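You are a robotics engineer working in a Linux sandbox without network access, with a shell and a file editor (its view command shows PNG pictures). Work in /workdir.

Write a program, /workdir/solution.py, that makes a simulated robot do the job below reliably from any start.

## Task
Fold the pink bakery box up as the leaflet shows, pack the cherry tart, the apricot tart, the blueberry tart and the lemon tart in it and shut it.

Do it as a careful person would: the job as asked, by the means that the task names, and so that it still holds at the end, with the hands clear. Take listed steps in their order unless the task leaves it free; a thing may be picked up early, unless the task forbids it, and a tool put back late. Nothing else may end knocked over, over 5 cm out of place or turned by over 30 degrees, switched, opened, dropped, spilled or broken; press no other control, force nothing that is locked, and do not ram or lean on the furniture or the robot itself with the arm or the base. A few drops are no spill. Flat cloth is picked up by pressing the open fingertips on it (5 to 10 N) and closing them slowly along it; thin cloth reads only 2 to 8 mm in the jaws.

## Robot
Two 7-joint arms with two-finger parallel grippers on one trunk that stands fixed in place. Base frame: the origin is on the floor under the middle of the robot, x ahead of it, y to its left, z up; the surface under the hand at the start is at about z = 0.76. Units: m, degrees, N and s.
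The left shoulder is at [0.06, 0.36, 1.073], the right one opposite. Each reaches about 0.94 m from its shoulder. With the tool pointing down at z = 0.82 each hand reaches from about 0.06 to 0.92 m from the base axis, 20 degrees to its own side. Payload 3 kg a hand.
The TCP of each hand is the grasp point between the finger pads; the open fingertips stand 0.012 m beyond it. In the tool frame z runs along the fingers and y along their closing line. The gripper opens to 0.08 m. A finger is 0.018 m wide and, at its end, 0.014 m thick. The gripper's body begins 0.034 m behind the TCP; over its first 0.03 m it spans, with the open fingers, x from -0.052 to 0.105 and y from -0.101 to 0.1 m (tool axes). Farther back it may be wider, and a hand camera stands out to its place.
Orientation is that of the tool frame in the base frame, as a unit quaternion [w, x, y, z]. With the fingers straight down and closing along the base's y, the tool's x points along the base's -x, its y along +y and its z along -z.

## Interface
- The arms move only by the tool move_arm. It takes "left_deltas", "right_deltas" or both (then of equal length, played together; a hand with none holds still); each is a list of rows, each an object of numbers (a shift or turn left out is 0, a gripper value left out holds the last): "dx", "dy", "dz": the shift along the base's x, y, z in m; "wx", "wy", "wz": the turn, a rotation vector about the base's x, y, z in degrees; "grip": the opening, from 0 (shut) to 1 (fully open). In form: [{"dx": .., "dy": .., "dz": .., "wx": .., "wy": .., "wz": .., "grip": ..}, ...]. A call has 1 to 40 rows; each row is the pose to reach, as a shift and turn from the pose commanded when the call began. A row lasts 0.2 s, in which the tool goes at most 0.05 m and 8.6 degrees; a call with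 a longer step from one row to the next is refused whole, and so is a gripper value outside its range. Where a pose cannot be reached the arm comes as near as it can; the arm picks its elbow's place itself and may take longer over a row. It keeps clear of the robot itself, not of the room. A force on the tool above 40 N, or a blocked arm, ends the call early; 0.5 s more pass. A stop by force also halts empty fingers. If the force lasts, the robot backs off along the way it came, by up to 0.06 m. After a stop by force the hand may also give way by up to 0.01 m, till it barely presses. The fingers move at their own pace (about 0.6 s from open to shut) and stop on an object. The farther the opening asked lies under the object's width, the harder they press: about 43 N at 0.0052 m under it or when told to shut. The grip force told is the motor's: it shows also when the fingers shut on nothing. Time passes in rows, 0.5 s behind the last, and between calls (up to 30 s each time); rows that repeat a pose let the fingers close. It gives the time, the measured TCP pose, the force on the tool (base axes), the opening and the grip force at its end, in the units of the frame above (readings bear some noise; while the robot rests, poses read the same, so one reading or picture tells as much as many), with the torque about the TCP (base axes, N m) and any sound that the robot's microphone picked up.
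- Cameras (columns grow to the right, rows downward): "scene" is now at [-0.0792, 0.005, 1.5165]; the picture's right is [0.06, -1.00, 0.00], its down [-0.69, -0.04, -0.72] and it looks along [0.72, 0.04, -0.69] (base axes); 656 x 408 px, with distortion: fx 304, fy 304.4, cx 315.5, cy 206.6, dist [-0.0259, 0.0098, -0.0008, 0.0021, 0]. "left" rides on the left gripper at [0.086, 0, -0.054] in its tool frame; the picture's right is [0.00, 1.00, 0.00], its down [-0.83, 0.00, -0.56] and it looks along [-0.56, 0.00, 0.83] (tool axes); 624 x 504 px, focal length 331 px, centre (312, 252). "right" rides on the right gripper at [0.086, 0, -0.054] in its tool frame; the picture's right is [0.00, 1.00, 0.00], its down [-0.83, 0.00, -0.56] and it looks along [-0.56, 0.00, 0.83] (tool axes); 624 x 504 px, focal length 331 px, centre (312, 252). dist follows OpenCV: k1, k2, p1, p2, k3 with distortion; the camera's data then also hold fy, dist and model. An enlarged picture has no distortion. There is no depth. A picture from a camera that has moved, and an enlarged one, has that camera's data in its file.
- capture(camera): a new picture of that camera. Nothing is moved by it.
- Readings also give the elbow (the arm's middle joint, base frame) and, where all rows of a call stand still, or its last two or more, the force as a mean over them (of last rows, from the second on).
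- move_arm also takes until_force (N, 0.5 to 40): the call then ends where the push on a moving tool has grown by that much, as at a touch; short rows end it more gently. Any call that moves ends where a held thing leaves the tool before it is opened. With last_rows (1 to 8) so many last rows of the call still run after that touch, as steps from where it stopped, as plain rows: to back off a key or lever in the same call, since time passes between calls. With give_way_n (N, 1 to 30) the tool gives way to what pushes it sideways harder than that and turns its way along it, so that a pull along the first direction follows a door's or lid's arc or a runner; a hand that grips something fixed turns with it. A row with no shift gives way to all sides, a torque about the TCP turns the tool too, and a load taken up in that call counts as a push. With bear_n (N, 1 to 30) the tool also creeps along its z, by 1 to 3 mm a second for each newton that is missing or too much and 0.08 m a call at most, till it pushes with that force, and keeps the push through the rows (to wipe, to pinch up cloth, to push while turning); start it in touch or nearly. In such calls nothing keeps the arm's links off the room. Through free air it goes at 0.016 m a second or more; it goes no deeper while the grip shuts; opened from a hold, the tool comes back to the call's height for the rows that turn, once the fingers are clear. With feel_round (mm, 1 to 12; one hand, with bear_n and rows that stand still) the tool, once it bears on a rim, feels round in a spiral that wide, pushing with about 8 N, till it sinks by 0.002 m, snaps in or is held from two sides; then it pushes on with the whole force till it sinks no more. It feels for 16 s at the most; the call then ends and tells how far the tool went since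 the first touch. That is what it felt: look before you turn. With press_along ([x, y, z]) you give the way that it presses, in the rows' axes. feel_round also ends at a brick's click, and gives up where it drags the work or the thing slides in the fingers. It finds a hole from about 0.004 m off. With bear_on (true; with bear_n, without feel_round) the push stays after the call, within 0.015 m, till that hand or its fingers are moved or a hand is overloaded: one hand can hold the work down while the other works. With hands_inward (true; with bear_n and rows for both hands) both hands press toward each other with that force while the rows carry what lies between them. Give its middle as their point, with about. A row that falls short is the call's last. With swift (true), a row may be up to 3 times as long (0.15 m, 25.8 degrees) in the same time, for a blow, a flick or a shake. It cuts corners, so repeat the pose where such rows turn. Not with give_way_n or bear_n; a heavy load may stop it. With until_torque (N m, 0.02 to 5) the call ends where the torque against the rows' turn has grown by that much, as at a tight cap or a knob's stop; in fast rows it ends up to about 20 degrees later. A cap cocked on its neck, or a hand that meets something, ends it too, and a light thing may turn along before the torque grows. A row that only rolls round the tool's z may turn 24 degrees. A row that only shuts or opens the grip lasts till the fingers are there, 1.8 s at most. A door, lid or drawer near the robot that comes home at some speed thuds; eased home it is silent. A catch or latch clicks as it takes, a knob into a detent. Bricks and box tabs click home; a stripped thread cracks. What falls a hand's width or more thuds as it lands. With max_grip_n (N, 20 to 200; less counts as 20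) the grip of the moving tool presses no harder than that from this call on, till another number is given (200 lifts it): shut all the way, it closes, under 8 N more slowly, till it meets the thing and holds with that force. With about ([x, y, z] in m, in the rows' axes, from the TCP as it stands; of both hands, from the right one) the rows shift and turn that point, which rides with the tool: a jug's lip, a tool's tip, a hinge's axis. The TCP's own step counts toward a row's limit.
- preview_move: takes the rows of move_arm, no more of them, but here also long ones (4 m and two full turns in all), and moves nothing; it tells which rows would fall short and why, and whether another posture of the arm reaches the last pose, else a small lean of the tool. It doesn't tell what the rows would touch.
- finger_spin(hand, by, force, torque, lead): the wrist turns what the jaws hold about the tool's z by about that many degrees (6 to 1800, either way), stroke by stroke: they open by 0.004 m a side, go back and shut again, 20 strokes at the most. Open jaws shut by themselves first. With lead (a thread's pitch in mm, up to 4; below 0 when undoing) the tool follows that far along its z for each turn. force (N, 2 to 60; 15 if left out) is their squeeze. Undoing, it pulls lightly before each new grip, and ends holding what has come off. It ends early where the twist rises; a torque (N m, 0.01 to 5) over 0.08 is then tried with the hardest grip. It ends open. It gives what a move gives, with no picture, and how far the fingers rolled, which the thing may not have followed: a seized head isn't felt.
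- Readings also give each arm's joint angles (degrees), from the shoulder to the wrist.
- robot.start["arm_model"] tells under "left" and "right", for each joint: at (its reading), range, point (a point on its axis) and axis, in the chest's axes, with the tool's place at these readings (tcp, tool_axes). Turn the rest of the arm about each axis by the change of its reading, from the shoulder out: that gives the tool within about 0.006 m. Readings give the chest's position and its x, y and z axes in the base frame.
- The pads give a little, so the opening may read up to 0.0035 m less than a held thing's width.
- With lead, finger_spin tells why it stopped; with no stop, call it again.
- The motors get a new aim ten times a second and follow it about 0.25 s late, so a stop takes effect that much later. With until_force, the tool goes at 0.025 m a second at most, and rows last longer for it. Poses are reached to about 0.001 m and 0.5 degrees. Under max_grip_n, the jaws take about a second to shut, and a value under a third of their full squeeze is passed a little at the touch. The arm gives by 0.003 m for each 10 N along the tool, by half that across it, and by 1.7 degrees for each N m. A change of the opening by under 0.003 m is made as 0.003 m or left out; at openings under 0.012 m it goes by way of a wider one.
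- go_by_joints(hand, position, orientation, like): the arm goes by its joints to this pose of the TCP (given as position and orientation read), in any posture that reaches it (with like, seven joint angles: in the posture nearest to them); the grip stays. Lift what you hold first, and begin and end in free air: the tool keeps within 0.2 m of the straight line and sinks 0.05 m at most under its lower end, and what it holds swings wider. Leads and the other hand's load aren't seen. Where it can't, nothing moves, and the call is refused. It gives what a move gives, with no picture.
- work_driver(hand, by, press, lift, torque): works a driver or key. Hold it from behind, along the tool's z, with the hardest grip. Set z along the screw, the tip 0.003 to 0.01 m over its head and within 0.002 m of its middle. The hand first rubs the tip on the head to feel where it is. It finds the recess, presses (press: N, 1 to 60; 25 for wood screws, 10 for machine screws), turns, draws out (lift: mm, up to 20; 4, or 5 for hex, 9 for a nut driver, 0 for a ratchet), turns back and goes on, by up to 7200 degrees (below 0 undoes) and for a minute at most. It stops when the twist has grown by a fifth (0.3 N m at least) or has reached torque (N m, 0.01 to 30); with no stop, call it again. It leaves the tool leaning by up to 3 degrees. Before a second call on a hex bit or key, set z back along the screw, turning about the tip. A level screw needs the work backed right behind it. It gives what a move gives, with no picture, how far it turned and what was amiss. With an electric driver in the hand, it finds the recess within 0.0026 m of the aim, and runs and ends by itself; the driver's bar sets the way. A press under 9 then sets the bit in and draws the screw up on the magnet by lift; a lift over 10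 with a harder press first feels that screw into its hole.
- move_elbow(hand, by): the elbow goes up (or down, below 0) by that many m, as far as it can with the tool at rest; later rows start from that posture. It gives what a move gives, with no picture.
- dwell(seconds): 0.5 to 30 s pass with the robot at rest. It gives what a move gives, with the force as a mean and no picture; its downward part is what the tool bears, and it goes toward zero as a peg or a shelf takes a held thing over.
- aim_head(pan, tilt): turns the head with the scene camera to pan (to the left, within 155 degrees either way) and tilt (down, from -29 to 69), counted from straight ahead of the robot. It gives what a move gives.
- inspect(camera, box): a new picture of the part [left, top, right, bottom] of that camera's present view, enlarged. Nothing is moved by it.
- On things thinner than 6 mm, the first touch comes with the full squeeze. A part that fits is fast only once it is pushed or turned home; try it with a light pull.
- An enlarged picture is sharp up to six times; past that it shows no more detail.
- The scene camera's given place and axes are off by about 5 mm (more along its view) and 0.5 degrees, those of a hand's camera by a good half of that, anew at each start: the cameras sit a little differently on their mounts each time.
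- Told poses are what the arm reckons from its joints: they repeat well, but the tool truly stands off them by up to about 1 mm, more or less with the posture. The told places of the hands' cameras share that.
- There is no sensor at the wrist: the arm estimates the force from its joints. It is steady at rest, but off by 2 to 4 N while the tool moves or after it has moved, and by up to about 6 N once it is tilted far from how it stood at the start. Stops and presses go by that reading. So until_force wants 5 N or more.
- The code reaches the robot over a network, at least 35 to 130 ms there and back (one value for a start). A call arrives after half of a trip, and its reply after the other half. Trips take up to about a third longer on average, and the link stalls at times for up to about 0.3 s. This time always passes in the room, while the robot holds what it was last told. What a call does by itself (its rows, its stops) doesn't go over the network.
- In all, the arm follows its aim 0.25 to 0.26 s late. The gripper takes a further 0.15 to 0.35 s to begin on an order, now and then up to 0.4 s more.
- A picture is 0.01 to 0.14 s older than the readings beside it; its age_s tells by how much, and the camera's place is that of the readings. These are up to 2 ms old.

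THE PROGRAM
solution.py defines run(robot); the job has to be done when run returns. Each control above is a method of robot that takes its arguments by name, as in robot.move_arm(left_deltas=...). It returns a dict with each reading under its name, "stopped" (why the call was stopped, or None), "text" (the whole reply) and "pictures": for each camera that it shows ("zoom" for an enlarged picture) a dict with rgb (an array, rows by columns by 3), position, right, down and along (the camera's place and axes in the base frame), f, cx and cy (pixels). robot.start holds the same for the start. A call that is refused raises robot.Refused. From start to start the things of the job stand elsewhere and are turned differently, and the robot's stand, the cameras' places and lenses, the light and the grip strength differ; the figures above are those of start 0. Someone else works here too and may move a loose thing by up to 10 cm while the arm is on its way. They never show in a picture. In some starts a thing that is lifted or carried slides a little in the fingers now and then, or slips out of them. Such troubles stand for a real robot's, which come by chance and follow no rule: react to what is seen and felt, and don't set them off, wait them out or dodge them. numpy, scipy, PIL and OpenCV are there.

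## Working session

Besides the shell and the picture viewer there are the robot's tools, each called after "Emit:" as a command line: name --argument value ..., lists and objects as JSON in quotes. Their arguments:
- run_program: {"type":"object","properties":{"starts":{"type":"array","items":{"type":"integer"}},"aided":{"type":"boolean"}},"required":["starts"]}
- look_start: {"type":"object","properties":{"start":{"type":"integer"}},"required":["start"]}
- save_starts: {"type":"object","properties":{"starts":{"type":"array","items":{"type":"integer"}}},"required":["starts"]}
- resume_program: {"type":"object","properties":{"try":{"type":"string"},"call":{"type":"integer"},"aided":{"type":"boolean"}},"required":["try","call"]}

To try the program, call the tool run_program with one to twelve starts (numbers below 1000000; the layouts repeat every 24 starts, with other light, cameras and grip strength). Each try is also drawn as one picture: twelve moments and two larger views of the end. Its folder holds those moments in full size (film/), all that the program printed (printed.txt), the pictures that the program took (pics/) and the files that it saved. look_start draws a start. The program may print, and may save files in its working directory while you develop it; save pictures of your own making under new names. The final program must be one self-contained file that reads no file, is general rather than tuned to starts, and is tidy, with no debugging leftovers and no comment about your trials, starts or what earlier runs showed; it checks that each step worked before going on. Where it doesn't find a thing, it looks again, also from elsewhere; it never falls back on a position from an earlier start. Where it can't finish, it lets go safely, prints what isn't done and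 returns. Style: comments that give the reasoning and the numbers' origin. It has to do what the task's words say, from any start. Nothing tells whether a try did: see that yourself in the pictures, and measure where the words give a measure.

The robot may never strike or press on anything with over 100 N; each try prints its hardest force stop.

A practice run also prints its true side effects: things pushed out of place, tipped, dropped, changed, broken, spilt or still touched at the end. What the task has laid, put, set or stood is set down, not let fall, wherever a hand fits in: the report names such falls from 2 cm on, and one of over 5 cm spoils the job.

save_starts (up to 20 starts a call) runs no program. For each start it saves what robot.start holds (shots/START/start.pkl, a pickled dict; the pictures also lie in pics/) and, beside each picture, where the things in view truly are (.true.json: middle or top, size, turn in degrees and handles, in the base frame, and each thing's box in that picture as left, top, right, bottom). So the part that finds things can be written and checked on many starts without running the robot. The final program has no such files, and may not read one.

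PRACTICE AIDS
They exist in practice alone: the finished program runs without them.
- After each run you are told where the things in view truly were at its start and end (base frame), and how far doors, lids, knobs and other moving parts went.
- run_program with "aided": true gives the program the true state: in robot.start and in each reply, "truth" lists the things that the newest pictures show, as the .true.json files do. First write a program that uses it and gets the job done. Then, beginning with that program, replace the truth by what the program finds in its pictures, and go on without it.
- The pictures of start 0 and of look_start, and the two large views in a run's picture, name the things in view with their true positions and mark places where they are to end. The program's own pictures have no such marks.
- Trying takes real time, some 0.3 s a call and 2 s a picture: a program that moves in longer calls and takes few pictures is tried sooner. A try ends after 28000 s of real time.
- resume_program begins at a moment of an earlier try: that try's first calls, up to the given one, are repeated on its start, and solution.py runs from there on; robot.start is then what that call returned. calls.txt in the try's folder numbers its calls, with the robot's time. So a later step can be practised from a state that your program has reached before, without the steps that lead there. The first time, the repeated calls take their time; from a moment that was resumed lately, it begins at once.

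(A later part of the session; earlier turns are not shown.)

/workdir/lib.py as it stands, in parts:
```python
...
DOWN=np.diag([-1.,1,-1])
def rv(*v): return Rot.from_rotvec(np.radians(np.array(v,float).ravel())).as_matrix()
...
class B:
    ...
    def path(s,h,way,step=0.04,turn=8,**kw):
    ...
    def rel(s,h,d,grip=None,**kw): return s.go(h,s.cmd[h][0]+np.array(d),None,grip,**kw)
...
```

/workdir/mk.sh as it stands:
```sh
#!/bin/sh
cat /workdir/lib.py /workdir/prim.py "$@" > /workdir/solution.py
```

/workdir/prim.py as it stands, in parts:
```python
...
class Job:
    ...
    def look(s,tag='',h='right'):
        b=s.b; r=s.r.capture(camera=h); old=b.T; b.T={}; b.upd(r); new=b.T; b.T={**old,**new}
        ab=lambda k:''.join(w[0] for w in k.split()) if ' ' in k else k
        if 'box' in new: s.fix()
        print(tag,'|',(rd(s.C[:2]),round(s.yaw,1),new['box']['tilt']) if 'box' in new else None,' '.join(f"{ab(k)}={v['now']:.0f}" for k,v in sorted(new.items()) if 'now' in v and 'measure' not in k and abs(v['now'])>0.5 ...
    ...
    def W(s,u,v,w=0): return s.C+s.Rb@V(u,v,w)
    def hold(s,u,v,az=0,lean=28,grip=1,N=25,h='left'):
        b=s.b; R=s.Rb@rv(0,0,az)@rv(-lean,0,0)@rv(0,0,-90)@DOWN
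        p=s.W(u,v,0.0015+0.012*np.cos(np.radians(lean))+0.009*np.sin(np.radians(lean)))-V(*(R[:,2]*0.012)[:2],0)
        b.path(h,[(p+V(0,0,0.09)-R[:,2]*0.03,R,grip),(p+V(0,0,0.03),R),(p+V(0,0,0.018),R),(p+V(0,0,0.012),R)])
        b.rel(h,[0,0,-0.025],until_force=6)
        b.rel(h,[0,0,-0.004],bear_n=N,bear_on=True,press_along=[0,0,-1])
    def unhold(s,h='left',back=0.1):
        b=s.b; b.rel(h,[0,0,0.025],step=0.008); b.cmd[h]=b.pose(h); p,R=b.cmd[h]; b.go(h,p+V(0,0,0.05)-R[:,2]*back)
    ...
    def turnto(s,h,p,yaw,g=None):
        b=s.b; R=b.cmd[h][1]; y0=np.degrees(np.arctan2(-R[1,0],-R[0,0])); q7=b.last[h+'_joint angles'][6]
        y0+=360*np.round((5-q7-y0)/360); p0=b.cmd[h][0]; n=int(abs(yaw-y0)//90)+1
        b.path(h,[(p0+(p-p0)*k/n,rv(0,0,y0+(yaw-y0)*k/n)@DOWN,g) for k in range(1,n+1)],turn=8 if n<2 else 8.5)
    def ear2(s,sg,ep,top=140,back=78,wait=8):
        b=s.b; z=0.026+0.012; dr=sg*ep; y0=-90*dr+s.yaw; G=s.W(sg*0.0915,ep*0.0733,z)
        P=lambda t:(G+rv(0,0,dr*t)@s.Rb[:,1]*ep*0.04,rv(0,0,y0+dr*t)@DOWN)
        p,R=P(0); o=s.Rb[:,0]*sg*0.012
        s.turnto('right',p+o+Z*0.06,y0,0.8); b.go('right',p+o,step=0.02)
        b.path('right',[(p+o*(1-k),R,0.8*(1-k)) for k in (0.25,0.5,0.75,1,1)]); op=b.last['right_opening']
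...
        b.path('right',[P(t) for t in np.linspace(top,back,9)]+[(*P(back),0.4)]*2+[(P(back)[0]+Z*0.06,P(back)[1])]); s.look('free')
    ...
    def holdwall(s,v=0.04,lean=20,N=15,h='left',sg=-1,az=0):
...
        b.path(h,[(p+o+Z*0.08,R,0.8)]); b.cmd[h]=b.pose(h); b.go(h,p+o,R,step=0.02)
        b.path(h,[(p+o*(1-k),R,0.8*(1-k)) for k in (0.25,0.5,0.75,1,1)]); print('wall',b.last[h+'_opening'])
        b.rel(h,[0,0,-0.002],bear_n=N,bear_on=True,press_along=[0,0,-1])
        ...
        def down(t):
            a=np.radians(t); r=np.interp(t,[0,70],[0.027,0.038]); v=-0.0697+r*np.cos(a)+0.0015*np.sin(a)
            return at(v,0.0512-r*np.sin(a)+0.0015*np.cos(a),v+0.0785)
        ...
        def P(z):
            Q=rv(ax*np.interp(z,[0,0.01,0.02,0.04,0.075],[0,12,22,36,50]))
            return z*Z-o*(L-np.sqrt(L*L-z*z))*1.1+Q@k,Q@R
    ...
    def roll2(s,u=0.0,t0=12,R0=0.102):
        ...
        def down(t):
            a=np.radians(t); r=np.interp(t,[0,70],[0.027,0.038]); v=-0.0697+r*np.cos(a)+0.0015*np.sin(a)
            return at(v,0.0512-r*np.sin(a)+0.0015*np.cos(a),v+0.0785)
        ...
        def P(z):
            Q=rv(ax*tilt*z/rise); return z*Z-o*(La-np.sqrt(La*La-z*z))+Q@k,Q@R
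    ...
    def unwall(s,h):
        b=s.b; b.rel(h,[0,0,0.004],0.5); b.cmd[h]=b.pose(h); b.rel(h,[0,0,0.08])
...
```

```bash
cd /workdir && cat lib.py && cat prim.py
```

```text
import numpy as np, pickle
from scipy.spatial.transform import Rotation as Rot
np.set_printoptions(precision=4,suppress=True,linewidth=200)
def q2R(q): return Rot.from_quat([q[1],q[2],q[3],q[0]]).as_matrix()
def R2q(R):
    q=Rot.from_matrix(R).as_quat(); return [float(q[3]),float(q[0]),float(q[1]),float(q[2])]
DOWN=np.diag([-1.,1,-1])
def rv(*v): return Rot.from_rotvec(np.radians(np.array(v,float).ravel())).as_matrix()
def V(*a): return np.array(a,float)
KEYS='dx dy dz wx wy wz'.split()
class B:
    def __init__(s,robot):
        s.r=robot; s.last=robot.start; s.T={}; s.upd(robot.start); s.cmd={}
        if 'left_position' not in s.last: s.last=robot.dwell(seconds=0.5)
        for h in('left','right'): s.cmd[h]=s.pose(h)
    def upd(s,r):
        t=r.get('truth')
        if t:
            for x in (t['things'] if isinstance(t,dict) else t): s.T[x['name'].replace('pink bakery box','').strip() or 'box']=x
    def pose(s,h): return np.array(s.last[h+'_position']), q2R(s.last[h+'_orientation'])
    def rows(s,h,way,step=0.04,turn=8):
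        p0,R0=s.cmd[h]; pp,Rp=p0,R0; rows=[]
        for w in way:
            p,R=np.array(w[0],float),w[1]; g=w[2] if len(w)>2 else None
            d=Rot.from_matrix(R@Rp.T).as_rotvec()
            n=int(max(1,np.ceil(np.linalg.norm(p-pp)/step-1e-6),np.ceil(np.degrees(np.linalg.norm(d))/turn-1e-6)))
            for i in range(1,n+1):
                rows.append((pp+(p-pp)*i/n,Rot.from_rotvec(d*i/n).as_matrix()@Rp,g))
            pp,Rp=p,R
        return rows
    def path(s,h,way,step=0.04,turn=8,**kw):
        rows=s.rows(h,way,step,turn)
        while rows:
            p0,R0=s.cmd[h]; k=0; out=[]
            for p,R,g in rows[:40]:
                w=np.degrees(Rot.from_matrix(R@R0.T).as_rotvec())
                if np.linalg.norm(w)>170: break
                r=dict(zip(KEYS,map(float,np.r_[p-p0,w])))
                if g is not None: r['grip']=float(g)
                out.append(r)
            s.last=s.r.move_arm(**{h+'_deltas':out},**kw); s.upd(s.last)
            s.cmd[h]=rows[len(out)-1][:2]; rows=rows[len(out):]
            extra=[l for l in s.last['text'].split('\n') if not l.startswith(('t:','left_','right_','chest','head','left joints','right joints','truth'))]
            extra=[l[:150] for l in extra if 'by as much as was asked' not in l and not l.startswith('stops so far')]
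            if extra: print('   >>',extra)
            if s.last['stopped'] or 'out of reach' in s.last['text'] or 'bear_n' in kw or 'give_way_n' in kw:
                s.cmd[h]=s.pose(h)
                if s.last['stopped']: break
        return s.last
    def go(s,h,p,R=None,grip=None,**kw): return s.path(h,[(p,s.cmd[h][1] if R is None else R,grip)],**kw)
    def rel(s,h,d,grip=None,**kw): return s.go(h,s.cmd[h][0]+np.array(d),None,grip,**kw)
    def joints(s,h,p,R,like=None):
        kw={} if like is None else {'like':[float(x) for x in like]}
        s.last=s.r.go_by_joints(hand=h,position=[float(x) for x in p],orientation=R2q(R),**kw); s.cmd[h]=(np.array(p,float),R)
        if s.last['stopped']: print('joints stopped',s.last['stopped']); s.cmd[h]=s.pose(h)
    def show(s,h,tag=''):
        r=s.last; print(tag,h,'t',r['t'],'p',r[h+'_position'],'F',r[h+'_force'],'M',r[h+'_torque'],'op',r[h+'_opening'],r[h+'_grasp_force'],'q',[round(x) for x in r[h+'_joint angles']])
    def state(s,tag='',size=0.2,ctr=None):
        if ctr is None: ctr=s.T['box']['centre']
        if not hasattr(s,'sc'): s.sc=s.r.capture(camera='scene')['pictures']['scene']
        c=s.sc; d=np.array(ctr)+V(0,0,0.03)-c['position']; z=d@c['along']; x=c['cx']+c['f']*(d@c['right'])/z; y=c['cy']+c['f']*(d@c['down'])/z; w=c['f']*size/z
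        r=s.r.inspect(camera='scene',box=[int(x-w),int(y-w*.62),int(x+w),int(y+w*.62)]); old=s.T; s.T={}; s.upd(r); new=s.T; s.T={**old,**new}
        ab=lambda k:''.join(w[0] for w in k.split()) if ' ' in k else k
        print(tag,'|',(new['box']['centre'],new['box']['yaw'],new['box']['tilt']) if 'box' in new else None,' '.join(f"{ab(k)}={v['now']:.0f}" for k,v in sorted(new.items()) if 'now' in v and 'measure' not in k))
def frame(z,y):
    z=np.array(z,float); z/=np.linalg.norm(z); y=np.array(y,float); y-=z*(y@z); y/=np.linalg.norm(y); return np.column_stack([np.cross(y,z),y,z])
def boxframe(b):
    t=b.T['box']; return V(*t['centre'][:2],0.7613),rv(0,0,t['yaw'])
def peek(b,h,tag='',names=None):
    r=b.r.capture(camera=h); old=b.T; b.T={}; b.upd(r); new=b.T; b.T={**old,**new}
    ab=lambda k:''.join(w[0] for w in k.split()) if ' ' in k else k
    print(tag,'|',(new['box']['centre'],new['box']['yaw'],new['box']['tilt']) if 'box' in new else None,' '.join(f"{ab(k)}={v['now']:.0f}" for k,v in sorted(new.items()) if 'now' in v and 'measure' not in k and abs(v['now'])>0.5))
def prev(b,h,way):
    p0,R0=b.cmd[h]; rows=[dict(zip(KEYS,map(float,np.r_[w[0]-p0,np.degrees(Rot.from_matrix(w[1]@R0.T).as_rotvec())]))) for w in way]
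    return b.r.preview_move(**{h+'_deltas':rows})
Z=V(0,0,1)
def rd(x,n=3): return np.round(np.array(x,float),n).tolist()
class Job:
    def __init__(s,robot):
        s.b=B(robot); s.r=robot
    def look(s,tag='',h='right'):
        b=s.b; r=s.r.capture(camera=h); old=b.T; b.T={}; b.upd(r); new=b.T; b.T={**old,**new}
        ab=lambda k:''.join(w[0] for w in k.split()) if ' ' in k else k
        if 'box' in new: s.fix()
        print(tag,'|',(rd(s.C[:2]),round(s.yaw,1),new['box']['tilt']) if 'box' in new else None,' '.join(f"{ab(k)}={v['now']:.0f}" for k,v in sorted(new.items()) if 'now' in v and 'measure' not in k and abs(v['now'])>0.5),'F',b.last['right_force'],b.last['left_force'],'t',b.last['t'])
    def fix(s):
        t=s.b.T['box']; s.C=V(*t['centre'][:2],0.7613); s.yaw=t['yaw']; s.Rb=rv(0,0,s.yaw)
    def W(s,u,v,w=0): return s.C+s.Rb@V(u,v,w)
    def hold(s,u,v,az=0,lean=28,grip=1,N=25,h='left'):
        b=s.b; R=s.Rb@rv(0,0,az)@rv(-lean,0,0)@rv(0,0,-90)@DOWN
        p=s.W(u,v,0.0015+0.012*np.cos(np.radians(lean))+0.009*np.sin(np.radians(lean)))-V(*(R[:,2]*0.012)[:2],0)
        b.path(h,[(p+V(0,0,0.09)-R[:,2]*0.03,R,grip),(p+V(0,0,0.03),R),(p+V(0,0,0.018),R),(p+V(0,0,0.012),R)])
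        b.rel(h,[0,0,-0.025],until_force=6)
        b.rel(h,[0,0,-0.004],bear_n=N,bear_on=True,press_along=[0,0,-1])
    def unhold(s,h='left',back=0.1):
        b=s.b; b.rel(h,[0,0,0.025],step=0.008); b.cmd[h]=b.pose(h); p,R=b.cmd[h]; b.go(h,p+V(0,0,0.05)-R[:,2]*back)
    def park(s,h='left'):
        sg=1 if h=='left' else -1
        s.b.go(h,[0.5,sg*0.3,1.0],rv(0,0,-sg*60)@DOWN); s.b.cmd[h]=s.b.pose(h)
    def lift(s,H,o,L,R,rises=(0.022,0.030),h='right',N=10,g=0):
        b=s.b; H=H+o*g/2; p=H+o*(L+0.0135+0.006)+V(0,0,0.0103)
        b.path(h,[(p+V(0,0,0.07),R,g/0.08),(p+V(0,0,0.03),R)])
        for k,rise in enumerate(rises):
            b.path(h,[(p+V(0,0,0.016),R),(p+V(0,0,0.008),R)]); b.cmd[h]=b.pose(h); b.go(h,p-V(0,0,0.001),R,until_force=5); z0=b.pose(h)[0][2]
            b.rel(h,-o*0.014,until_force=6,step=0.0015); e=(b.pose(h)[0]-H)@o-L-0.0135
            if k==0: H=H+o*e
            b.rel(h,[0,0,0.0002],bear_n=N,press_along=list(-o))
            b.rel(h,[0,0,rise],step=0.001 if rise<0.04 else 0.002,bear_n=N,press_along=list(-o))
            d=(b.pose(h)[0]-H)@o-0.0135+0.0015; th=np.degrees(np.arccos(np.clip((d-0.001)/L,-1,1)))
            s.look(f'z0 {z0:.4f} edge {e:.4f} th {th:.0f}',h)
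            if k<len(rises)-1: b.rel(h,o*0.012,step=0.006); b.cmd[h]=b.pose(h); b.go(h,V(*p[:2],b.cmd[h][0][2]))
        return H,th,L*np.sin(np.radians(th))-0.001-(b.pose(h)[0][2]-0.012-H[2])
    def over(s,H,o,L,R,top,t0=50,d0=0.002,back=70,h='right'):
        b=s.b
        def Q(t):
            a=np.radians(t); d=np.cos(a)*o+np.sin(a)*Z; n=np.sin(a)*o-np.cos(a)*Z
            if t<=90: K=H+L*d+0.0015*n-Z*np.interp(t,[t0,90],[d0,0.009])
            else: K=H+(L-0.009)*d+0.0015*n
            return K+0.0135*o+0.012*Z,R
        b.path(h,[Q(t) for t in np.arange(t0+5,top,5)]+[Q(top)]*2); s.look('top',h)
        b.path(h,[Q(t) for t in np.arange(top,back,-10)]+[Q(back)]); b.rel(h,o*0.015+Z*0.04); b.cmd[h]=b.pose(h); s.look('free',h)
    def turnto(s,h,p,yaw,g=None):
        b=s.b; R=b.cmd[h][1]; y0=np.degrees(np.arctan2(-R[1,0],-R[0,0])); q7=b.last[h+'_joint angles'][6]
        y0+=360*np.round((5-q7-y0)/360); p0=b.cmd[h][0]; n=int(abs(yaw-y0)//90)+1
        b.path(h,[(p0+(p-p0)*k/n,rv(0,0,y0+(yaw-y0)*k/n)@DOWN,g) for k in range(1,n+1)],turn=8 if n<2 else 8.5)
    def ear2(s,sg,ep,top=140,back=78,wait=8):
        b=s.b; z=0.026+0.012; dr=sg*ep; y0=-90*dr+s.yaw; G=s.W(sg*0.0915,ep*0.0733,z)
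        P=lambda t:(G+rv(0,0,dr*t)@s.Rb[:,1]*ep*0.04,rv(0,0,y0+dr*t)@DOWN)
        p,R=P(0); o=s.Rb[:,0]*sg*0.012
        s.turnto('right',p+o+Z*0.06,y0,0.8); b.go('right',p+o,step=0.02)
        b.path('right',[(p+o*(1-k),R,0.8*(1-k)) for k in (0.25,0.5,0.75,1,1)]); op=b.last['right_opening']
        b.path('right',[P(t) for t in np.linspace(0,top,19)]+[P(top)]*(1+wait)); s.look(f'ear {op}')
        b.path('right',[P(t) for t in np.linspace(top,back,9)]+[(*P(back),0.4)]*2+[(P(back)[0]+Z*0.06,P(back)[1])]); s.look('free')
    def pinchfold(s,H,o,L,top=122,back=62,shift=V(0,0,0)):
        b=s.b; ax=np.cross(o,Z); R0=frame(-o*np.cos(np.radians(30))-ax*np.sin(np.radians(30)),-Z)
        P=lambda t,r=L-0.011:(H+rv(ax*t)@(o*r),rv(ax*t)@R0)
        b.go('right',[0.45,H[1]-0.05,0.95],DOWN,0.3)
        b.joints('right',P(0,0.12)[0],R0,[60,52,-20,135,-105,75,90])
        b.path('right',[P(0,0.08),P(0)],step=0.02)
        b.path('right',[(*P(0),0)]*2); print('grip',b.last['right_opening'])
        b.path('right',[P(t) for t in np.linspace(0,top,26)]+[P(top)]); s.look('top')
        b.path('right',[P(t) for t in np.linspace(top,back,12)])
        H=H+shift; b.path('right',[P(back)],step=0.01)
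        b.path('right',[(*P(back),0.3)]*2)
        b.path('right',[P(back,0.14)],step=0.02); s.look('free')
    def ear(s,sg,ep,th=70):
        b=s.b; R=s.Rb@rv(0,0,90)@DOWN; z=0.028+0.012
        def at(u,v,g): # pusher centre, u measured inward from the side's hinge, v outward from the ear's hinge
            return s.W(sg*(0.0915-u+g/2+0.007),ep*(0.0733+v),z),R,g/0.08
        g=0.07; out=0.05*np.cos(np.radians(th))
        p=at(-out-0.018,0.04,g)
        b.path('right',[(p[0]+Z*0.05,R,p[2]),p])
        way=[at(0.04*np.sin(a)-0.010*np.cos(a),0.04*np.cos(a)+0.010*np.sin(a),g) for a in np.radians(np.arange(0,121,10))]
        b.path('right',way,step=0.01); s.look('ear120')
        q=s.W(sg*0.0905,ep*(0.0733-0.028),z)
        b.path('right',[(way[-1][0]*(1-k)+q*k,R,(1-k)*g/0.08) for k in np.linspace(0,1,8)[1:]]+[(q,R,0)]); print('op',b.last['right_opening']); s.look('shut')
        b.path('right',[(q,R,0.8),(q+Z*0.06,R)]); s.look('ear')
    def holdwall(s,v=0.04,lean=20,N=15,h='left',sg=-1,az=0):
        b=s.b; R=s.Rb@rv(0,0,az)@rv(-lean,0,0)@rv(0,0,-90)@DOWN; p=s.W(sg*0.0915,v,0.036); o=s.Rb[:,0]*sg*0.012
        b.path(h,[(p+o+Z*0.08,R,0.8)]); b.cmd[h]=b.pose(h); b.go(h,p+o,R,step=0.02)
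        b.path(h,[(p+o*(1-k),R,0.8*(1-k)) for k in (0.25,0.5,0.75,1,1)]); print('wall',b.last[h+'_opening'])
        b.rel(h,[0,0,-0.002],bear_n=N,bear_on=True,press_along=[0,0,-1])
    def roll(s,u=0.03,t0=10,dbg=True):
        b=s.b; R=s.Rb@DOWN; g=0.036
        def at(v,z,g): return s.W(u,v-g/2,z+0.012),R,g/0.08   # v: pad of the inner finger, z: tips
        def tip(t):
            a=np.radians(t); return at(-0.0765-0.107*np.cos(a)-0.0015*np.sin(a)-0.0135,0.107*np.sin(a)-0.012,g)
        def top(t):
            a=np.radians(t); return at(-0.0765-0.047*np.cos(a)-0.0015*np.sin(a)-0.0135,0.0512+0.047*np.sin(a)-0.0015*np.cos(a),g)
        def down(t):
            a=np.radians(t); r=np.interp(t,[0,70],[0.027,0.038]); v=-0.0697+r*np.cos(a)+0.0015*np.sin(a)
            return at(v,0.0512-r*np.sin(a)+0.0015*np.cos(a),v+0.0785)
        p=tip(t0)[0]-s.Rb[:,1]*0.015
        b.path('right',[(p+Z*0.06,R,g/0.08),(p,R)],step=0.02)
        for way in([tip(t) for t in range(t0,41,3)],[tip(t) for t in range(45,61,5)],[tip(t) for t in range(65,91,5)],[top(t) for t in range(95,121,5)],[top(t) for t in range(125,151,5)],[top(t) for t in range(155,181,5)],
            [down(t) for t in range(5,31,5)],[down(t) for t in range(35,61,5)],[down(t) for t in range(65,91,5)],[(*down(90)[:2],0)]*3):
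            b.path('right',way); s.look(b.last['right_opening'])
            if b.last['stopped']: break
        b.path('right',[(*b.cmd['right'],0.5)]*2); s.look('open'); b.rel('right',[0,0,0.08]); s.look('up')
    def liftfront(s,u=-0.05,N=7):
        b=s.b; h='right'; R=s.Rb@DOWN; o=-s.Rb[:,1]; H=s.W(u,-0.0765); L=0.113; ax=np.cross(Z,o)
        p=H+o*(L+0.0135+0.006)+V(0,0,0.0103)
        b.path(h,[(p+V(0,0,0.07),R,0),(p+V(0,0,0.03),R),(p+V(0,0,0.016),R),(p+V(0,0,0.008),R)]); b.cmd[h]=b.pose(h); b.go(h,p-V(0,0,0.001),R,until_force=5)
        b.rel(h,-o*0.016,until_force=6); print('edge',(b.pose(h)[0]-H)@o-L-0.0135)
        b.rel(h,[0,0,0.0002],bear_n=N,press_along=list(-o))
        k=o*0.0135+Z*0.012
        def P(z):
            Q=rv(ax*np.interp(z,[0,0.01,0.02,0.04,0.075],[0,12,22,36,50]))
            return z*Z-o*(L-np.sqrt(L*L-z*z))*1.1+Q@k,Q@R
        for z0,z1,dip in((0,0.025,0),(0.025,0.05,15),(0.05,0.075,30)):
            K=b.cmd[h][0]-P(z0)[0]
            b.path(h,[(K+P(z)[0],P(z)[1]) for z in np.linspace(z0,z1,18)[1:]],bear_n=N,press_along=list(-o*np.cos(np.radians(dip))-Z*np.sin(np.radians(dip)))); s.look(z1)
        b.rel(h,o*0.05,step=0.01); b.cmd[h]=b.pose(h); b.go(h,b.cmd[h][0],R); s.look('free')
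    def frontpinch(s,top=70,back=33,shift=V(0,0,0),psi=15):
        b=s.b; U,Vv=s.Rb[:,0],s.Rb[:,1]; H=s.W(0,-0.0765); ax=-U
        zt=U*np.cos(np.radians(psi))+Vv*np.sin(np.radians(psi)); R0=frame(zt,-Z); p0=-U*0.076-Vv*0.052-zt*0.012
        P=lambda t,d=0:(H+rv(ax*t)@(p0-zt*d),rv(ax*t)@R0)
        b.go('right',[0.45,H[1]-0.05,0.95],DOWN,0.3)
        b.joints('right',P(0,0.08)[0],R0,[40,52,-20,135,-105,75,90]); b.show('right')
        b.path('right',[P(0,0.04),P(0)],step=0.02)
        b.path('right',[(*P(0),0)]*2); print('grip',b.last['right_opening'])
        b.path('right',[P(t) for t in np.linspace(0,top,15)]+[P(top)]); s.look('top')
        b.path('right',[P(t) for t in np.linspace(top,back,6)])
        H=H+shift; b.path('right',[P(back)],step=0.01)
        b.path('right',[(*P(back),0.2)]*2)
        b.path('right',[P(back,0.08)],step=0.02); s.look('free')
    def Q(s,H,o,L,t,t0=50,d0=0.002):
        a=np.radians(t); d=np.cos(a)*o+np.sin(a)*Z; n=np.sin(a)*o-np.cos(a)*Z
        if t<=90: K=H+L*d+0.0015*n-Z*np.interp(t,[t0,90],[d0,0.009])
        else: K=H+(L-0.009)*d+0.0015*n
        return K+0.0135*o+0.012*Z
    def upto(s,H,o,L,R,top,t0,d0,h='right'):
        b=s.b; b.path(h,[(s.Q(H,o,L,t,t0,d0),R) for t in np.linspace(t0+4,top,5)]); s.look('upto',h)
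        b.path(h,[(b.cmd[h][0]+o*0.02+Z*0.005,R),(b.cmd[h][0]+o*0.025+Z*0.05,R)]); b.cmd[h]=b.pose(h); s.look('free',h)
    def work(s,H,o,L,R,tops,t0=30,back=85,wait=0,h='right'):
        b=s.b; Q=lambda t:(s.Q(H,o,L,t,t0,0.012),R,0)
        p=Q(t0)[0]+o*0.012; b.path(h,[(p+Z*0.06,R,0),(p,R)],step=0.02); b.cmd[h]=b.pose(h); a=t0
        for top in tops:
            b.path(h,[Q(t) for t in np.arange(a,top,8)]+[Q(top)]*(2+wait)); s.look('top',h); a=back
            b.path(h,[Q(t) for t in np.arange(top,back,-12)]+[Q(back)]); s.look('back',h)
        b.path(h,[Q(65),(Q(65)[0]+o*0.01+Z*0.05,R)]); b.cmd[h]=b.pose(h); s.look('free',h)
    def roll2(s,u=0.0,t0=12,R0=0.102):
        b=s.b; R=s.Rb@DOWN; g=0.036
        def at(v,z,g): return s.W(u,v-g/2,z+0.012),R,g/0.08   # v: pad of the inner finger, z: tips
        def tip(t):
            a=np.radians(t); return at(-0.0765-R0*np.cos(a)-0.0015*np.sin(a)-0.0135,R0*np.sin(a)-0.014,g)
        def top(t):
            a=np.radians(t); r=np.interp(t,[90,130],[0.037,0.043]); return at(-0.0765-r*np.cos(a)-0.0015*np.sin(a)-0.0135,0.0512+r*np.sin(a)-0.0015*np.cos(a),g)
        def down(t):
            a=np.radians(t); r=np.interp(t,[0,70],[0.027,0.038]); v=-0.0697+r*np.cos(a)+0.0015*np.sin(a)
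            return at(v,0.0512-r*np.sin(a)+0.0015*np.cos(a),v+0.0785)
        p=tip(t0)[0]-s.Rb[:,1]*0.015
        b.path('right',[(p+Z*0.06,R,g/0.08),(p,R)],step=0.02); b.cmd['right']=b.pose('right')
        for way in([tip(t) for t in np.arange(t0,25,1.5)],[tip(t) for t in range(27,41,3)],[tip(t) for t in range(45,61,5)],[tip(t) for t in range(65,91,5)],[top(t) for t in range(95,121,5)],[top(t) for t in range(125,151,5)],[top(t) for t in range(155,181,5)],
            [down(t) for t in range(5,31,5)],[down(t) for t in range(35,61,5)],[down(t) for t in range(65,91,5)],[(*down(90)[:2],0)]*3):
            b.path('right',way); s.look(b.last['right_opening'])
            if b.last['stopped']: break
        b.path('right',[(*b.cmd['right'],0.5)]*2); s.look('open'); b.rel('right',[0,0,0.08]); s.look('up')
    def lift2(s,H,o,L,R,rise,tilt=0,N=11,La=None,h='right',parts=3):
        b=s.b; La=La or L; ax=np.cross(o,Z); p=H+o*(L+0.0135+0.008)+V(0,0,0.0103)
        b.path(h,[(p+V(0,0,0.05),R,0),(p+V(0,0,0.016),R),(p+V(0,0,0.008),R)]); b.cmd[h]=b.pose(h); b.go(h,p-V(0,0,0.001),R,until_force=5)
        b.rel(h,-o*0.016,until_force=6,step=0.0015); print('edge',round((b.pose(h)[0]-H)@o-L-0.0135,4))
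        b.rel(h,[0,0,0.0002],bear_n=N,press_along=list(-o))
        k=o*0.0135+Z*0.012
        def P(z):
            Q=rv(ax*tilt*z/rise); return z*Z-o*(La-np.sqrt(La*La-z*z))+Q@k,Q@R
        zs=np.linspace(0,rise,parts+1)
        for z0,z1 in zip(zs,zs[1:]):
            K=b.cmd[h][0]-P(z0)[0]
            b.path(h,[(K+P(z)[0],P(z)[1]) for z in np.linspace(z0,z1,36//parts+1)[1:]],bear_n=N,press_along=list(-o)); s.look(f'{z1:.3f} x {(b.pose(h)[0]-P(z1)[1]@R.T@k-H)@o:.4f}',h)
        b.rel(h,o*0.03,step=0.008); b.cmd[h]=b.pose(h); b.go(h,b.cmd[h][0]+Z*0.01,R); s.look('free',h)
    def unwall(s,h):
        b=s.b; b.rel(h,[0,0,0.004],0.5); b.cmd[h]=b.pose(h); b.rel(h,[0,0,0.08])
    def chain(s,tb,tl,r):
        a=np.radians(tb); c=np.radians(tb+tl)
        return V(0.0765+0.0512*np.cos(a)+r*np.cos(c),0.0512*np.sin(a)+r*np.sin(c)),V(np.cos(c),np.sin(c)),V(np.sin(c),-np.cos(c))
    def liftlid(s,tb=30,tl=8,lean=25):
        b=s.b; h='left'
        def P(k):
            C,d,n=s.chain(tb*k,tl*k,0.1431); R=s.Rb@rv(5+(lean-5)*k,0,0)@DOWN
            return s.W(0,*C)-R[:,2]*0.028,R
        p,R=P(0); b.path(h,[(p+Z*0.06,R,0.5),(p,R)],step=0.02); b.path(h,[(p,R,0)]*2); print('flap',b.last['left_opening'])
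        b.path(h,[P(k) for k in np.linspace(0,1,12)]+[P(1)]*12); s.look('lifted',h)
        b.path(h,[P(k) for k in np.linspace(1,0.5,6)]+[(*P(0.5),0.5)]*2+[(P(0.5)[0]+Z*0.07,P(0.5)[1])]); s.look('free',h)
    def behind(s,tb,tl,r,lean=45):
        R=s.Rb@rv(-lean,0,0)@rv(0,0,90)@DOWN; m=np.radians(lean); zt=V(-np.sin(m),-np.cos(m)); up=V(-np.cos(m),np.sin(m))
        if tb+tl<90-lean:
            C,d,n=s.chain(tb,tl,0.1446); F=C+0.0015*n+zt*(0.1446-r)
        else:
            C,d,n=s.chain(tb,tl,r); F=C+0.0015*n
        T=F-up*0.009*np.clip((-up@n)*4,-1,1)-zt*0.012
        return s.W(0,*T),R
    def backup(s):
        b=s.b; h='left'; p,R=s.behind(9,0,0.126); o=s.Rb[:,1]*0.035
        b.path(h,[(p+o+Z*0.06,R,0.7),(p+o,R),(p,R)],step=0.02); s.look('under',h)
        for ts in(range(12,45,4),range(48,91,4)):
            b.path(h,[s.behind(t,t/7,0.126) for t in ts]); s.look('up',h)
        b.path(h,[s.behind(90,15,0.126)]*15); s.look('top',h)
        b.path(h,[s.behind(t,t/7-6,0.126) for t in range(85,40,-5)]); s.look('free',h)
    def liftlid(s,tb=42,tl=5):
        b=s.b; h='left'
        def P(k):
            C,d,n=s.chain(tb*k,tl*k,0.102+0.001*k); R=s.Rb@rv(-15+23*k,0,0)@rv(0,5,0)@rv(0,0,-90)@DOWN
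            return s.W(-0.083,*(C-n*0.035)),R
        p,R=P(0); b.path(h,[(p+Z*0.07,R,0.5),(p,R)],step=0.02); b.path(h,[(p,R,0)]*2,max_grip_n=20); b.show('left')
        b.path(h,[P(k) for k in np.linspace(0,1,14)]+[P(1)]*20); s.look('lifted',h); b.show('left')
        b.path(h,[P(k) for k in np.linspace(1,0.4,6)]+[(*P(0.4),0.4)]*2+[(P(0.4)[0]+Z*0.07,P(0.4)[1])],max_grip_n=200); s.look('free',h)
    def backup(s,t0=11):
        b=s.b; h='left'; r=lambda t:np.interp(t,[t0,90],[0.120,0.130]); p,R=s.behind(t0,0,r(t0),50); o=s.Rb[:,1]*0.045
        b.path(h,[(p+o+Z*0.10,R,0.7),(p+o,R),(p,R)],step=0.02); s.look('under',h)
        for ts in(range(t0,35,3),range(36,51,3),range(54,71,4),range(74,91,4)):
            b.path(h,[s.behind(t,t/8,r(t),50) for t in ts]); s.look('up',h)
        b.path(h,[s.behind(90,18,r(90),50)]*15); s.look('top',h); b.show('left')
        b.path(h,[s.behind(t,t/7-6,r(90),50) for t in range(85,45,-5)]); s.look('free',h)
    def gripside(s,v,lean,N,h='right',sg=-1,az=180):
        b=s.b; R=s.Rb@rv(0,0,az)@rv(-lean,0,0)@rv(0,0,-90)@DOWN; p=s.W(sg*0.0915,v,0.042)
        b.path(h,[(p+Z*0.06,R,0.4)]); b.cmd[h]=b.pose(h); b.go(h,p,R,step=0.02); b.path(h,[(p,R,0)]*2); print('wall',b.last[h+'_opening'])
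        b.rel(h,[0,0,-0.001],bear_n=N,bear_on=True,press_along=[0,0,-1])
```

```bash
cd /workdir && for i in 18 19 20 21 22 23 24; do echo "=== e$i"; cat ex/e$i.py; done
```

```text
=== e18
def run(robot):
    j=Job(robot); b=j.b; j.fix(); W=j.W
    b.go('right',W(0,0,0.03),j.Rb@DOWN,0)
    b.rel('right',[0,0,-0.03],until_force=6); b.rel('right',[0,0,-0.005])
    b.rel("right",[-0.05,-0.03,0],step=0.01)
    b.rel('right',[0,0,0.08]); b.cmd['right']=b.pose('right'); j.look('dragged')
    RR=j.Rb@rv(0,0,90)@DOWN
    b.go('right',W(0.15,-0.06,0.10),RR,0)
    j.hold(0.008,0.05,20); b.show('left')
    for sg in(1,-1):
        H=W(sg*0.0915,-0.055); o=sg*j.Rb[:,0]
        H,th,d0=j.lift(H,o,0.051,RR); j.upto(H,o,0.051,RR,70,th,d0)
        if sg==1: b.path('right',[(W(0.15,-0.13,0.09),RR),(W(-0.15,-0.13,0.09),RR)])
    j.unhold(back=0.02); j.look(); j.hold(0.0,0.17,0,N=30)
    for sg in(-1,1):
        H=W(sg*0.0915,0.03); o=sg*j.Rb[:,0]
        j.work(H,o,0.051,RR,[152]*3,back=75,wait=0 if sg<0 else 15)
=== e19
def run(robot):
    j=Job(robot); b=j.b; j.look(); W=j.W
    j.unhold(back=0.0); j.hold(0.01,0.285,0)
    j.ear2(1,-1); j.ear2(-1,-1); j.ear2(-1,1); j.ear2(1,1)
    j.turnto('right',W(0,-0.2,0.12),j.yaw,0); j.unhold(back=0.02); j.look()
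    j.holdwall(); j.look()
    H=W(0,-0.1277); o=-j.Rb[:,1]; R=j.Rb@DOWN
    j.lift(H,o,0.058,R,rises=(0.024,0.032))
    b.rel('right',o*0.02); j.look('free')
    j.roll2()
=== e20
def run(robot):
    j=Job(robot); b=j.b; j.look(); W=j.W
    H=W(0,-0.1277); o=-j.Rb[:,1]; R=j.Rb@DOWN
    j.lift2(H,o,0.061,R,0.051,tilt=25,La=0.075)
    j.roll2(t0=10)
=== e21
def run(robot):
    j=Job(robot); b=j.b; j.look(); W=j.W; b.show('right')
    b.rel('right',[0,0,0],0); j.look((b.last['right_opening'],b.last['right_grasp_force']))
    for k in range(4):
        b.rel('right',[0,0,0.0015],0); j.look((b.last['right_opening'],b.last['right_grasp_force']))
    b.rel('right',[0,0,0],0.4); j.look('open')
=== e22
def run(robot):
    j=Job(robot); b=j.b; j.look(); W=j.W; print([k for k in b.last if not k.startswith(('left','right'))])
    b.rel('right',[0,0,0.09]); j.unwall('left'); j.look()
    RR=j.Rb@rv(0,0,90)@DOWN
    j.hold(0.0,0.258,0,lean=30,grip=0.6); b.show('left')
    j.turnto('right',W(0.14,0.1,0.12),j.yaw+90,0)
    for sg in(1,-1):
        H=W(sg*0.087,0.192); o=sg*j.Rb[:,0]
        H,th,d0=j.lift(H,o,0.043,RR,rises=(0.019,0.026)); j.upto(H,o,0.043,RR,70,th,d0)
        j.work(H,o,0.043,RR,[172],back=85,wait=25)
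        if sg==1: b.path('right',[(W(0.13,0.13,0.12),RR),(W(-0.14,0.13,0.12),RR)])
    b.go('right',W(-0.1,0.0,0.14)); j.unhold(back=0.02); j.look()
=== e23
def run(robot):
    j=Job(robot); b=j.b; j.look(); W=j.W
    RL=j.Rb@DOWN
    b.go('left',W(0.04,0.36,0.12),RL,0.5)
    j.hold(-0.02,0.16,180,lean=6,h='right',N=28,grip=0.4)
    H=W(0.04,0.2708); o=j.Rb[:,1]
    H,th,d0=j.lift(H,o,0.042,RL,rises=(0.019,0.026),h='left',g=0.04); j.upto(H,o,0.042,RL,70,th,d0,h='left')
    j.unhold('right',back=0.02); j.look()
    j.holdwall(v=-0.04,lean=15,N=18,h='right',az=180); j.look()
    j.work(W(0,0.2708),o,0.042,RL,[176],back=85,wait=25,h='left')
    j.liftlid(); j.backup()
=== e24
def run(robot):
    j=Job(robot); b=j.b; j.look(); W=j.W
    j.unwall('right'); j.look(); j.gripside(-0.038,30,24); j.look()
    j.liftlid(); j.backup()
```

Emit:
resume_program --try "035_start0" --call 286 --aided true

```text
start 0: the program ran to its end; ended at 494 s after 30 calls; force stops 0; side effects: bakery box left side is still touched; picture: runs/036_start0/film.png
truly, at the start (base frame, m): pink bakery box middle [0.686, -0.222, 0.761], turned 2.0 degrees; cherry tart middle [0.727, 0.36, 0.774], turned -85.0 degrees; pink bakery box inside top [0.686, -0.22, 0.763], turned 2.0 degrees; apricot tart middle [0.734, 0.272, 0.774], turned -62.0 degrees; blueberry tart middle [0.655, 0.354, 0.774], turned -39.0 degrees; lemon tart middle [0.662, 0.267, 0.774], turned -16.0 degrees; measure button middle [0.657, 0.497, 0.789], slid to -0.0 (shut 0.0, open 0.003); tin tart tray middle [0.695, 0.313, 0.766], turned -85.0 degrees; laser measure middle [0.675, 0.5, 0.773], turned 8.0 degrees; pink bakery box left back ear middle [0.566, -0.124, 0.761], turned to 0.0 degrees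 (shut 90.0, open 0.0); pink bakery box left side middle [0.569, -0.226, 0.761], turned to -0.0 degrees (shut 90.0, open 0.0); pink bakery box left lid wing middle [0.573, -0.023, 0.761], turned to 0.0 degrees (shut 90.0, open 0.0); pink bakery box back wall middle [0.683, -0.12, 0.761], turned to -0.0 degrees (shut 90.0, open 0.0); pink bakery box lid middle [0.679, -0.023, 0.761], turned to 0.0 degrees (shut 90.0, open 0.0); pink bakery box left front ear middle [0.573, -0.329, 0.761], turned to -0.0 degrees (shut 90.0, open 0.0); pink bakery box lid flap middle [0.676, 0.07, 0.761], turned to 0.0 degrees (shut 90.0, open 0.0)
truly, at the end (base frame, m): pink bakery box middle [0.659, -0.249, 0.762], turned 1.0 degrees; cherry tart middle [0.727, 0.36, 0.774], turned -85.0 degrees; pink bakery box inside top [0.659, -0.247, 0.763], turned 1.0 degrees; apricot tart middle [0.734, 0.272, 0.774], turned -62.0 degrees; blueberry tart middle [0.655, 0.354, 0.774], turned -39.0 degrees; lemon tart middle [0.662, 0.267, 0.774], turned -16.0 degrees; pink bakery box left side middle [0.567, -0.251, 0.787], turned to 89.5 degrees (shut 90.0, open 0.0); pink bakery box left front ear middle [0.598, -0.324, 0.787], turned to 89.6 degrees (shut 90.0, open 0.0); pink bakery box lid flap middle [0.655, -0.008, 0.847], turned to 101.5 degrees (shut 90.0, open 0.0); pink bakery box inner wall middle [0.66, -0.319, 0.789], turned to 99.2 degrees (shut 90.0, open 0.0); pink bakery box wall top middle [0.66, -0.323, 0.813], turned to 79.9 degrees (shut 90.0, open 0.0); pink bakery box front wall middle [0.66, -0.326, 0.787], turned to 89.5 degrees (shut 90.0, open 0.0); pink bakery box lid middle [0.656, -0.058, 0.798], turned to 23.1 degrees (shut 90.0, open 0.0); pink bakery box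 right lid wing middle [0.74, -0.063, 0.817], turned to 99.3 degrees (shut 90.0, open 0.0); pink bakery box left back ear middle [0.594, -0.171, 0.787], turned to 77.0 degrees (shut 90.0, open 0.0); pink bakery box left lid wing middle [0.57, -0.065, 0.817], turned to 94.0 degrees (shut 90.0, open 0.0)
truly, parts that move: measure button slides from 0 (shut) to 3 (open) mm: -0 at the start, -0 to -0 on the way, -0 at the end; pink bakery box left back ear turns from 90 (shut) to 0 (open) degrees: 0 at the start, 0 to 80.8 on the way, 77 at the end; pink bakery box left side turns from 90 (shut) to 0 (open) degrees: -0 at the start, -0 to 90.6 on the way, 89.5 at the end; pink bakery box left lid wing turns from 90 (shut) to 0 (open) degrees: 0 at the start, 0 to 97.6 on the way, 94 at the end; pink bakery box back wall turns from 90 (shut) to 0 (open) degrees: -0 at the start, -0 to 24.9 on the way, 4.2 at the end; pink bakery box lid turns from 90 (shut) to 0 (open) degrees: 0 at the start, 0 to 68.8 on the way, 23.1 at the end; pink bakery box left front ear turns from 90 (shut) to 0 (open) degrees: -0 at the start, -0 to 89.9 on the way, 89.6 at the end; pink bakery box lid flap turns from 90 (shut) to 0 (open) degrees: 0 at the start, 0 to 172 on the way, 101.5 at the end
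 | ([0.656, -0.249], 1.0, 0) fw=90 iw=99 lbe=77 llw=98 ls=90 lf=102 rlw=99 wt=80 F [-3.2, 1.2, 17.2] [0.1, 0.2, 0.9] t 444.4
 | ([0.656, -0.249], 1.0, 0) fw=90 iw=99 lbe=77 llw=98 ls=90 lf=102 rlw=99 wt=80 F [0.4, 1.2, 2.3] [0.0, 0.3, 1.1] t 447.0
wall 0.0029
 | ([0.657, -0.248], 1.0, 0) fw=90 iw=99 lbe=77 llw=98 ls=90 lf=102 rlw=99 wt=80 F [-2.3, 2.1, 21.6] [-0.7, -0.1, 1.0] t 452.5
 left t 460.0 p [0.5699, -0.0195, 0.7959] F [0.8, -1.1, 2.3] M [-0.08, -0.09, -0.2] op 0.0029 21.4 q [7, 42, 28, 110, -7, 28, -56]
lifted | ([0.659, -0.249], 1.0, 3) bw=25 fw=90 iw=100 lbe=81 lfe=90 llw=93 ls=89 lid=22 lf=102 wt=79 F [-2.7, -1.5, 22.8] [2.1, 1.9, -2.6] t 467.5
 left t 467.5 p [0.5717, -0.0899, 0.8958] F [2.1, 1.9, -2.6] M [0.1, -0.46, -0.07] op 0.0032 21.3 q [27, 41, 20, 85, -18, 66, -37]
free | ([0.659, -0.248], 1.0, 0) fw=90 iw=100 lbe=77 lfe=90 llw=94 ls=90 lid=8 lf=102 rfe=90 wt=80 F [1.7, 5.5, 23.1] [-0.5, 0.1, 0.5] t 470.7
under | ([0.659, -0.248], 1.0, 0) bw=6 fw=90 iw=99 lbe=77 llw=94 ls=90 lid=8 lf=102 rlw=99 wt=80 F [1.7, 4.2, 22.4] [-0.1, -1.0, 1.1] t 479.8
up | ([0.659, -0.249], 1.0, 0) bw=17 fw=90 iw=99 lbe=78 llw=94 ls=89 lid=24 lf=102 rlw=99 wt=80 F [-0.7, 3.9, 22.3] [0.0, -0.6, -0.8] t 482.2
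up | ([0.659, -0.249], 1.0, 0) fw=90 iw=99 lbe=78 lfe=90 llw=94 ls=89 lid=46 lf=102 rlw=99 wt=80 F [0.8, 5.2, 23.8] [1.0, 0.1, 0.4] t 484.0
up | ([0.659, -0.249], 1.0, 0) fw=90 iw=99 lbe=78 llw=94 ls=89 lid=69 lf=102 rfe=90 rlw=99 wt=80 F [0.2, 5.0, 24.6] [-0.1, 1.3, 1.4] t 485.9
up | ([0.659, -0.249], 1.0, 0) bw=4 fw=90 iw=99 lbe=77 llw=94 ls=89 lid=23 rbe=77 rs=89 wt=80 F [1.8, 5.2, 25.3] [-0.3, -0.4, 0.8] t 487.7
top | ([0.659, -0.249], 1.0, 0) bw=4 fw=90 iw=99 lbe=77 ls=89 lid=23 rbe=77 rlw=99 rs=89 wt=80 F [3.5, 4.2, 24.0] [-0.7, -1.5, 0.5] t 491.4
 left t 491.4 p [0.6578, -0.196, 0.9378] F [-0.7, -1.5, 0.5] M [0.1, -0.04, -0.31] op 0.056 0.1 q [27, 48, 17, 79, 53, 33, 86]
free | ([0.659, -0.249], 1.0, 0) fw=90 iw=99 lbe=77 lfe=90 llw=94 ls=90 lid=23 lf=102 rlw=99 wt=80 F [1.3, 2.6, 24.4] [-0.6, -0.2, 0.4] t 494.0
```

```bash
cd /workdir && ls runs/036_start0 runs/036_start0/pics runs/036_start0/film; cat mont.py
```

```text
runs/036_start0:
calls.txt
film
film.png
pics
printed.txt
solution.py

runs/036_start0/film:
00_381s.png
01_381s.png
02_401s.png
03_401s.png
04_424s.png
05_424s.png
06_447s.png
07_447s.png
08_471s.png
09_471s.png
10_494s.png
11_494s.png

runs/036_start0/pics:
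335_left.json
335_left.png
336_right.json
336_right.png
340_right.json
340_right.png
345_right.json
345_right.png
349_left.json
349_left.png
352_left.json
352_left.png
355_left.json
355_left.png
357_left.json
357_left.png
359_left.json
359_left.png
361_left.json
361_left.png
363_left.json
363_left.png
365_left.json
365_left.png
367_left.json
367_left.png
import sys
from PIL import Image
out=sys.argv[1]; nc=int(sys.argv[2]); sc=float(sys.argv[3]); fs=sys.argv[4:]
ims=[Image.open(f).convert('RGB') for f in fs]
ims=[i.resize((int(i.width*sc),int(i.height*sc)),Image.LANCZOS) for i in ims]
w=max(i.width for i in ims); h=max(i.height for i in ims)
W=Image.new('RGB',(w*nc,h*((len(ims)+nc-1)//nc)))
for k,i in enumerate(ims): W.paste(i,((k%nc)*w,(k//nc)*h))
W.save(out)
```

View /workdir/runs/036_start0/film.png

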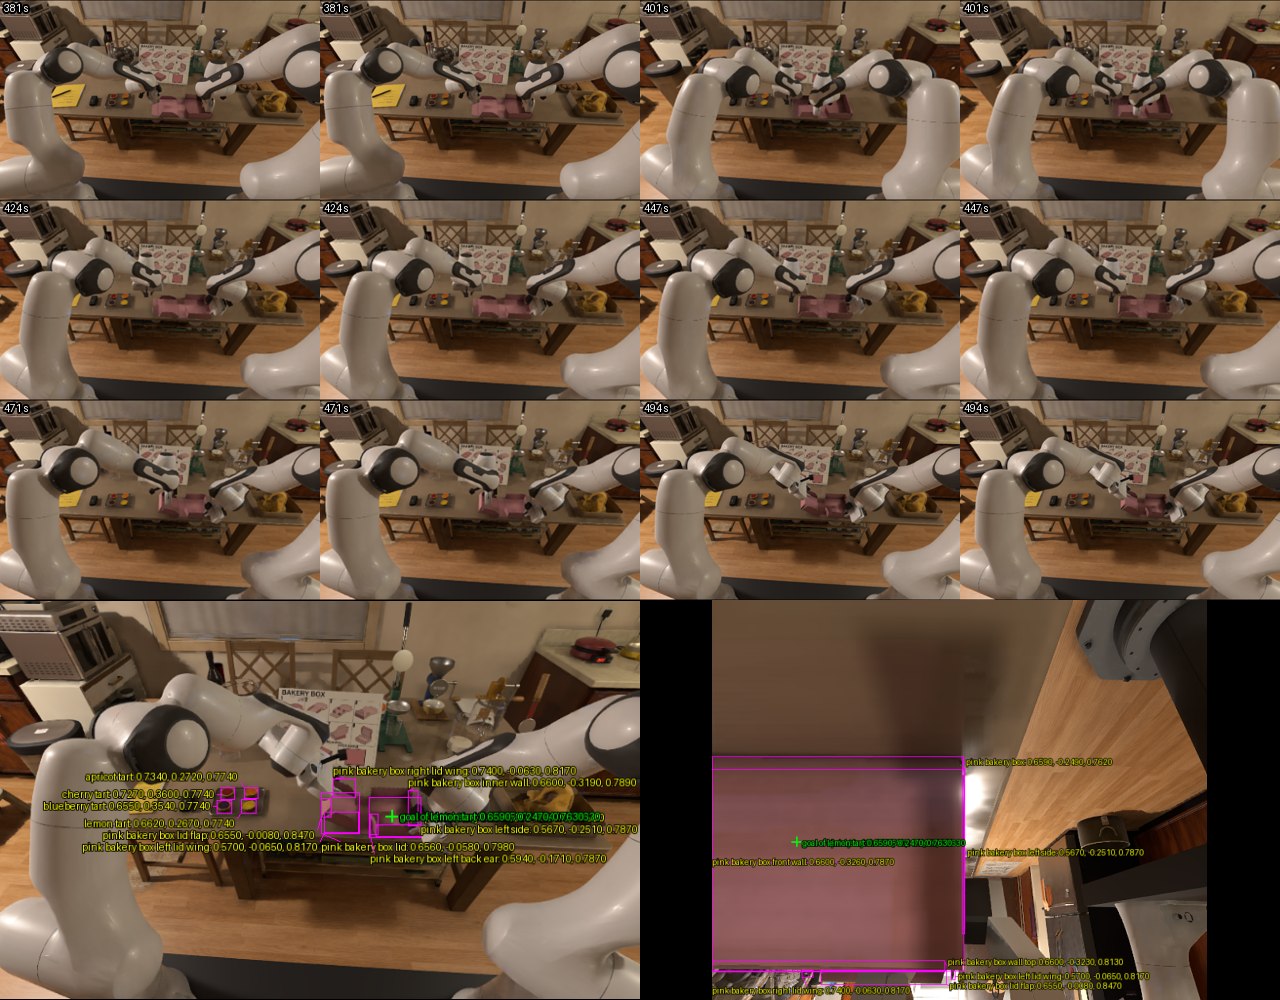

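```bash
cd /workdir
python3 - <<'E'
s=open('prim.py').read()
s=s.replace("""def rd(x,n=3)""","""import builtins
LOG=open('log.txt','w')
def print(*a,**k):
    builtins.print(*a,file=LOG,flush=True)
def rd(x,n=3)""")
s=s.replace("def ear2(s,sg,ep,top=140,back=78,wait=8):","def ear2(s,sg,ep,top=156,back=90,wait=30,r=0.047):")
s=s.replace("z=0.026+0.012; dr=sg*ep","z=0.024+0.012; dr=sg*ep")
s=s.replace("s.Rb[:,1]*ep*0.04,rv(0,0,y0+dr*t)","s.Rb[:,1]*ep*r,rv(0,0,y0+dr*t)")
s=s.replace("""np.linspace(0,top,19)]+[P(top)]*(1+wait))""","""np.linspace(0,top,21)]+[P(top)]*(1+wait))""")
s=s.replace("np.linspace(top,back,9)]+[(*P(back),0.4)]","np.linspace(top,back,10)]+[(*P(back),0.4)]")
s=s.replace("""[down(t) for t in range(35,61,5)],[down(t) for t in range(65,91,5)],[(*down(90)[:2],0)]*3):
            b.path('right',way); s.look(b.last['right_opening'])
            if b.last['stopped']: break
        b.path('right',[(*b.cmd['right'],0.5)]*2); s.look('open'); b.rel('right',[0,0,0.08]); s.look('up')
    def lift2""","""[down(t) for t in range(35,61,5)],[(down(t)[0]*[1,1,0]+down(62)[0]*Z,R,down(t)[2]) for t in range(65,91,5)],[(down(90)[0]*[1,1,0]+down(62)[0]*Z,R,0)]*3):
            b.path('right',way); s.look(b.last['right_opening'])
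            if b.last['stopped']: break
        for k in range(3):
            b.rel('right',[0,0,0.0015],0); s.look((b.last['right_opening'],b.last['right_grasp_force']))
        b.path('right',[(*b.cmd['right'],0.5)]*2); s.look('open'); b.rel('right',[0,0,0.08]); s.look('up')
    def lift2""")
open('prim.py','w').write(s)
E
cat > pr.sh <<'E'
#!/bin/sh
d=$(ls -d /workdir/runs/* | tail -1); echo $d; cat $d/log.txt | cut -c1-${2:-190} | head -${1:-200}
E
cat > ex/e25.py <<'E'
def run(robot):
    j=Job(robot); b=j.b; j.look(); W=j.W
    j.unhold(back=0.0); j.hold(0.01,0.285,0)
    j.ear2(1,-1); j.ear2(-1,-1); j.ear2(-1,1); j.ear2(1,1)
    j.turnto('right',W(0,-0.2,0.12),j.yaw,0); j.unhold(back=0.02); j.look()
    j.holdwall(); j.look()
    H=W(0,-0.1277); o=-j.Rb[:,1]; R=j.Rb@DOWN
    j.lift2(H,o,0.059,R,0.051,tilt=25,La=0.075)
    j.roll2(t0=10)
    j.unwall('left'); j.look()
E
./mk.sh ex/e25.py
```

```text
(no output)
```

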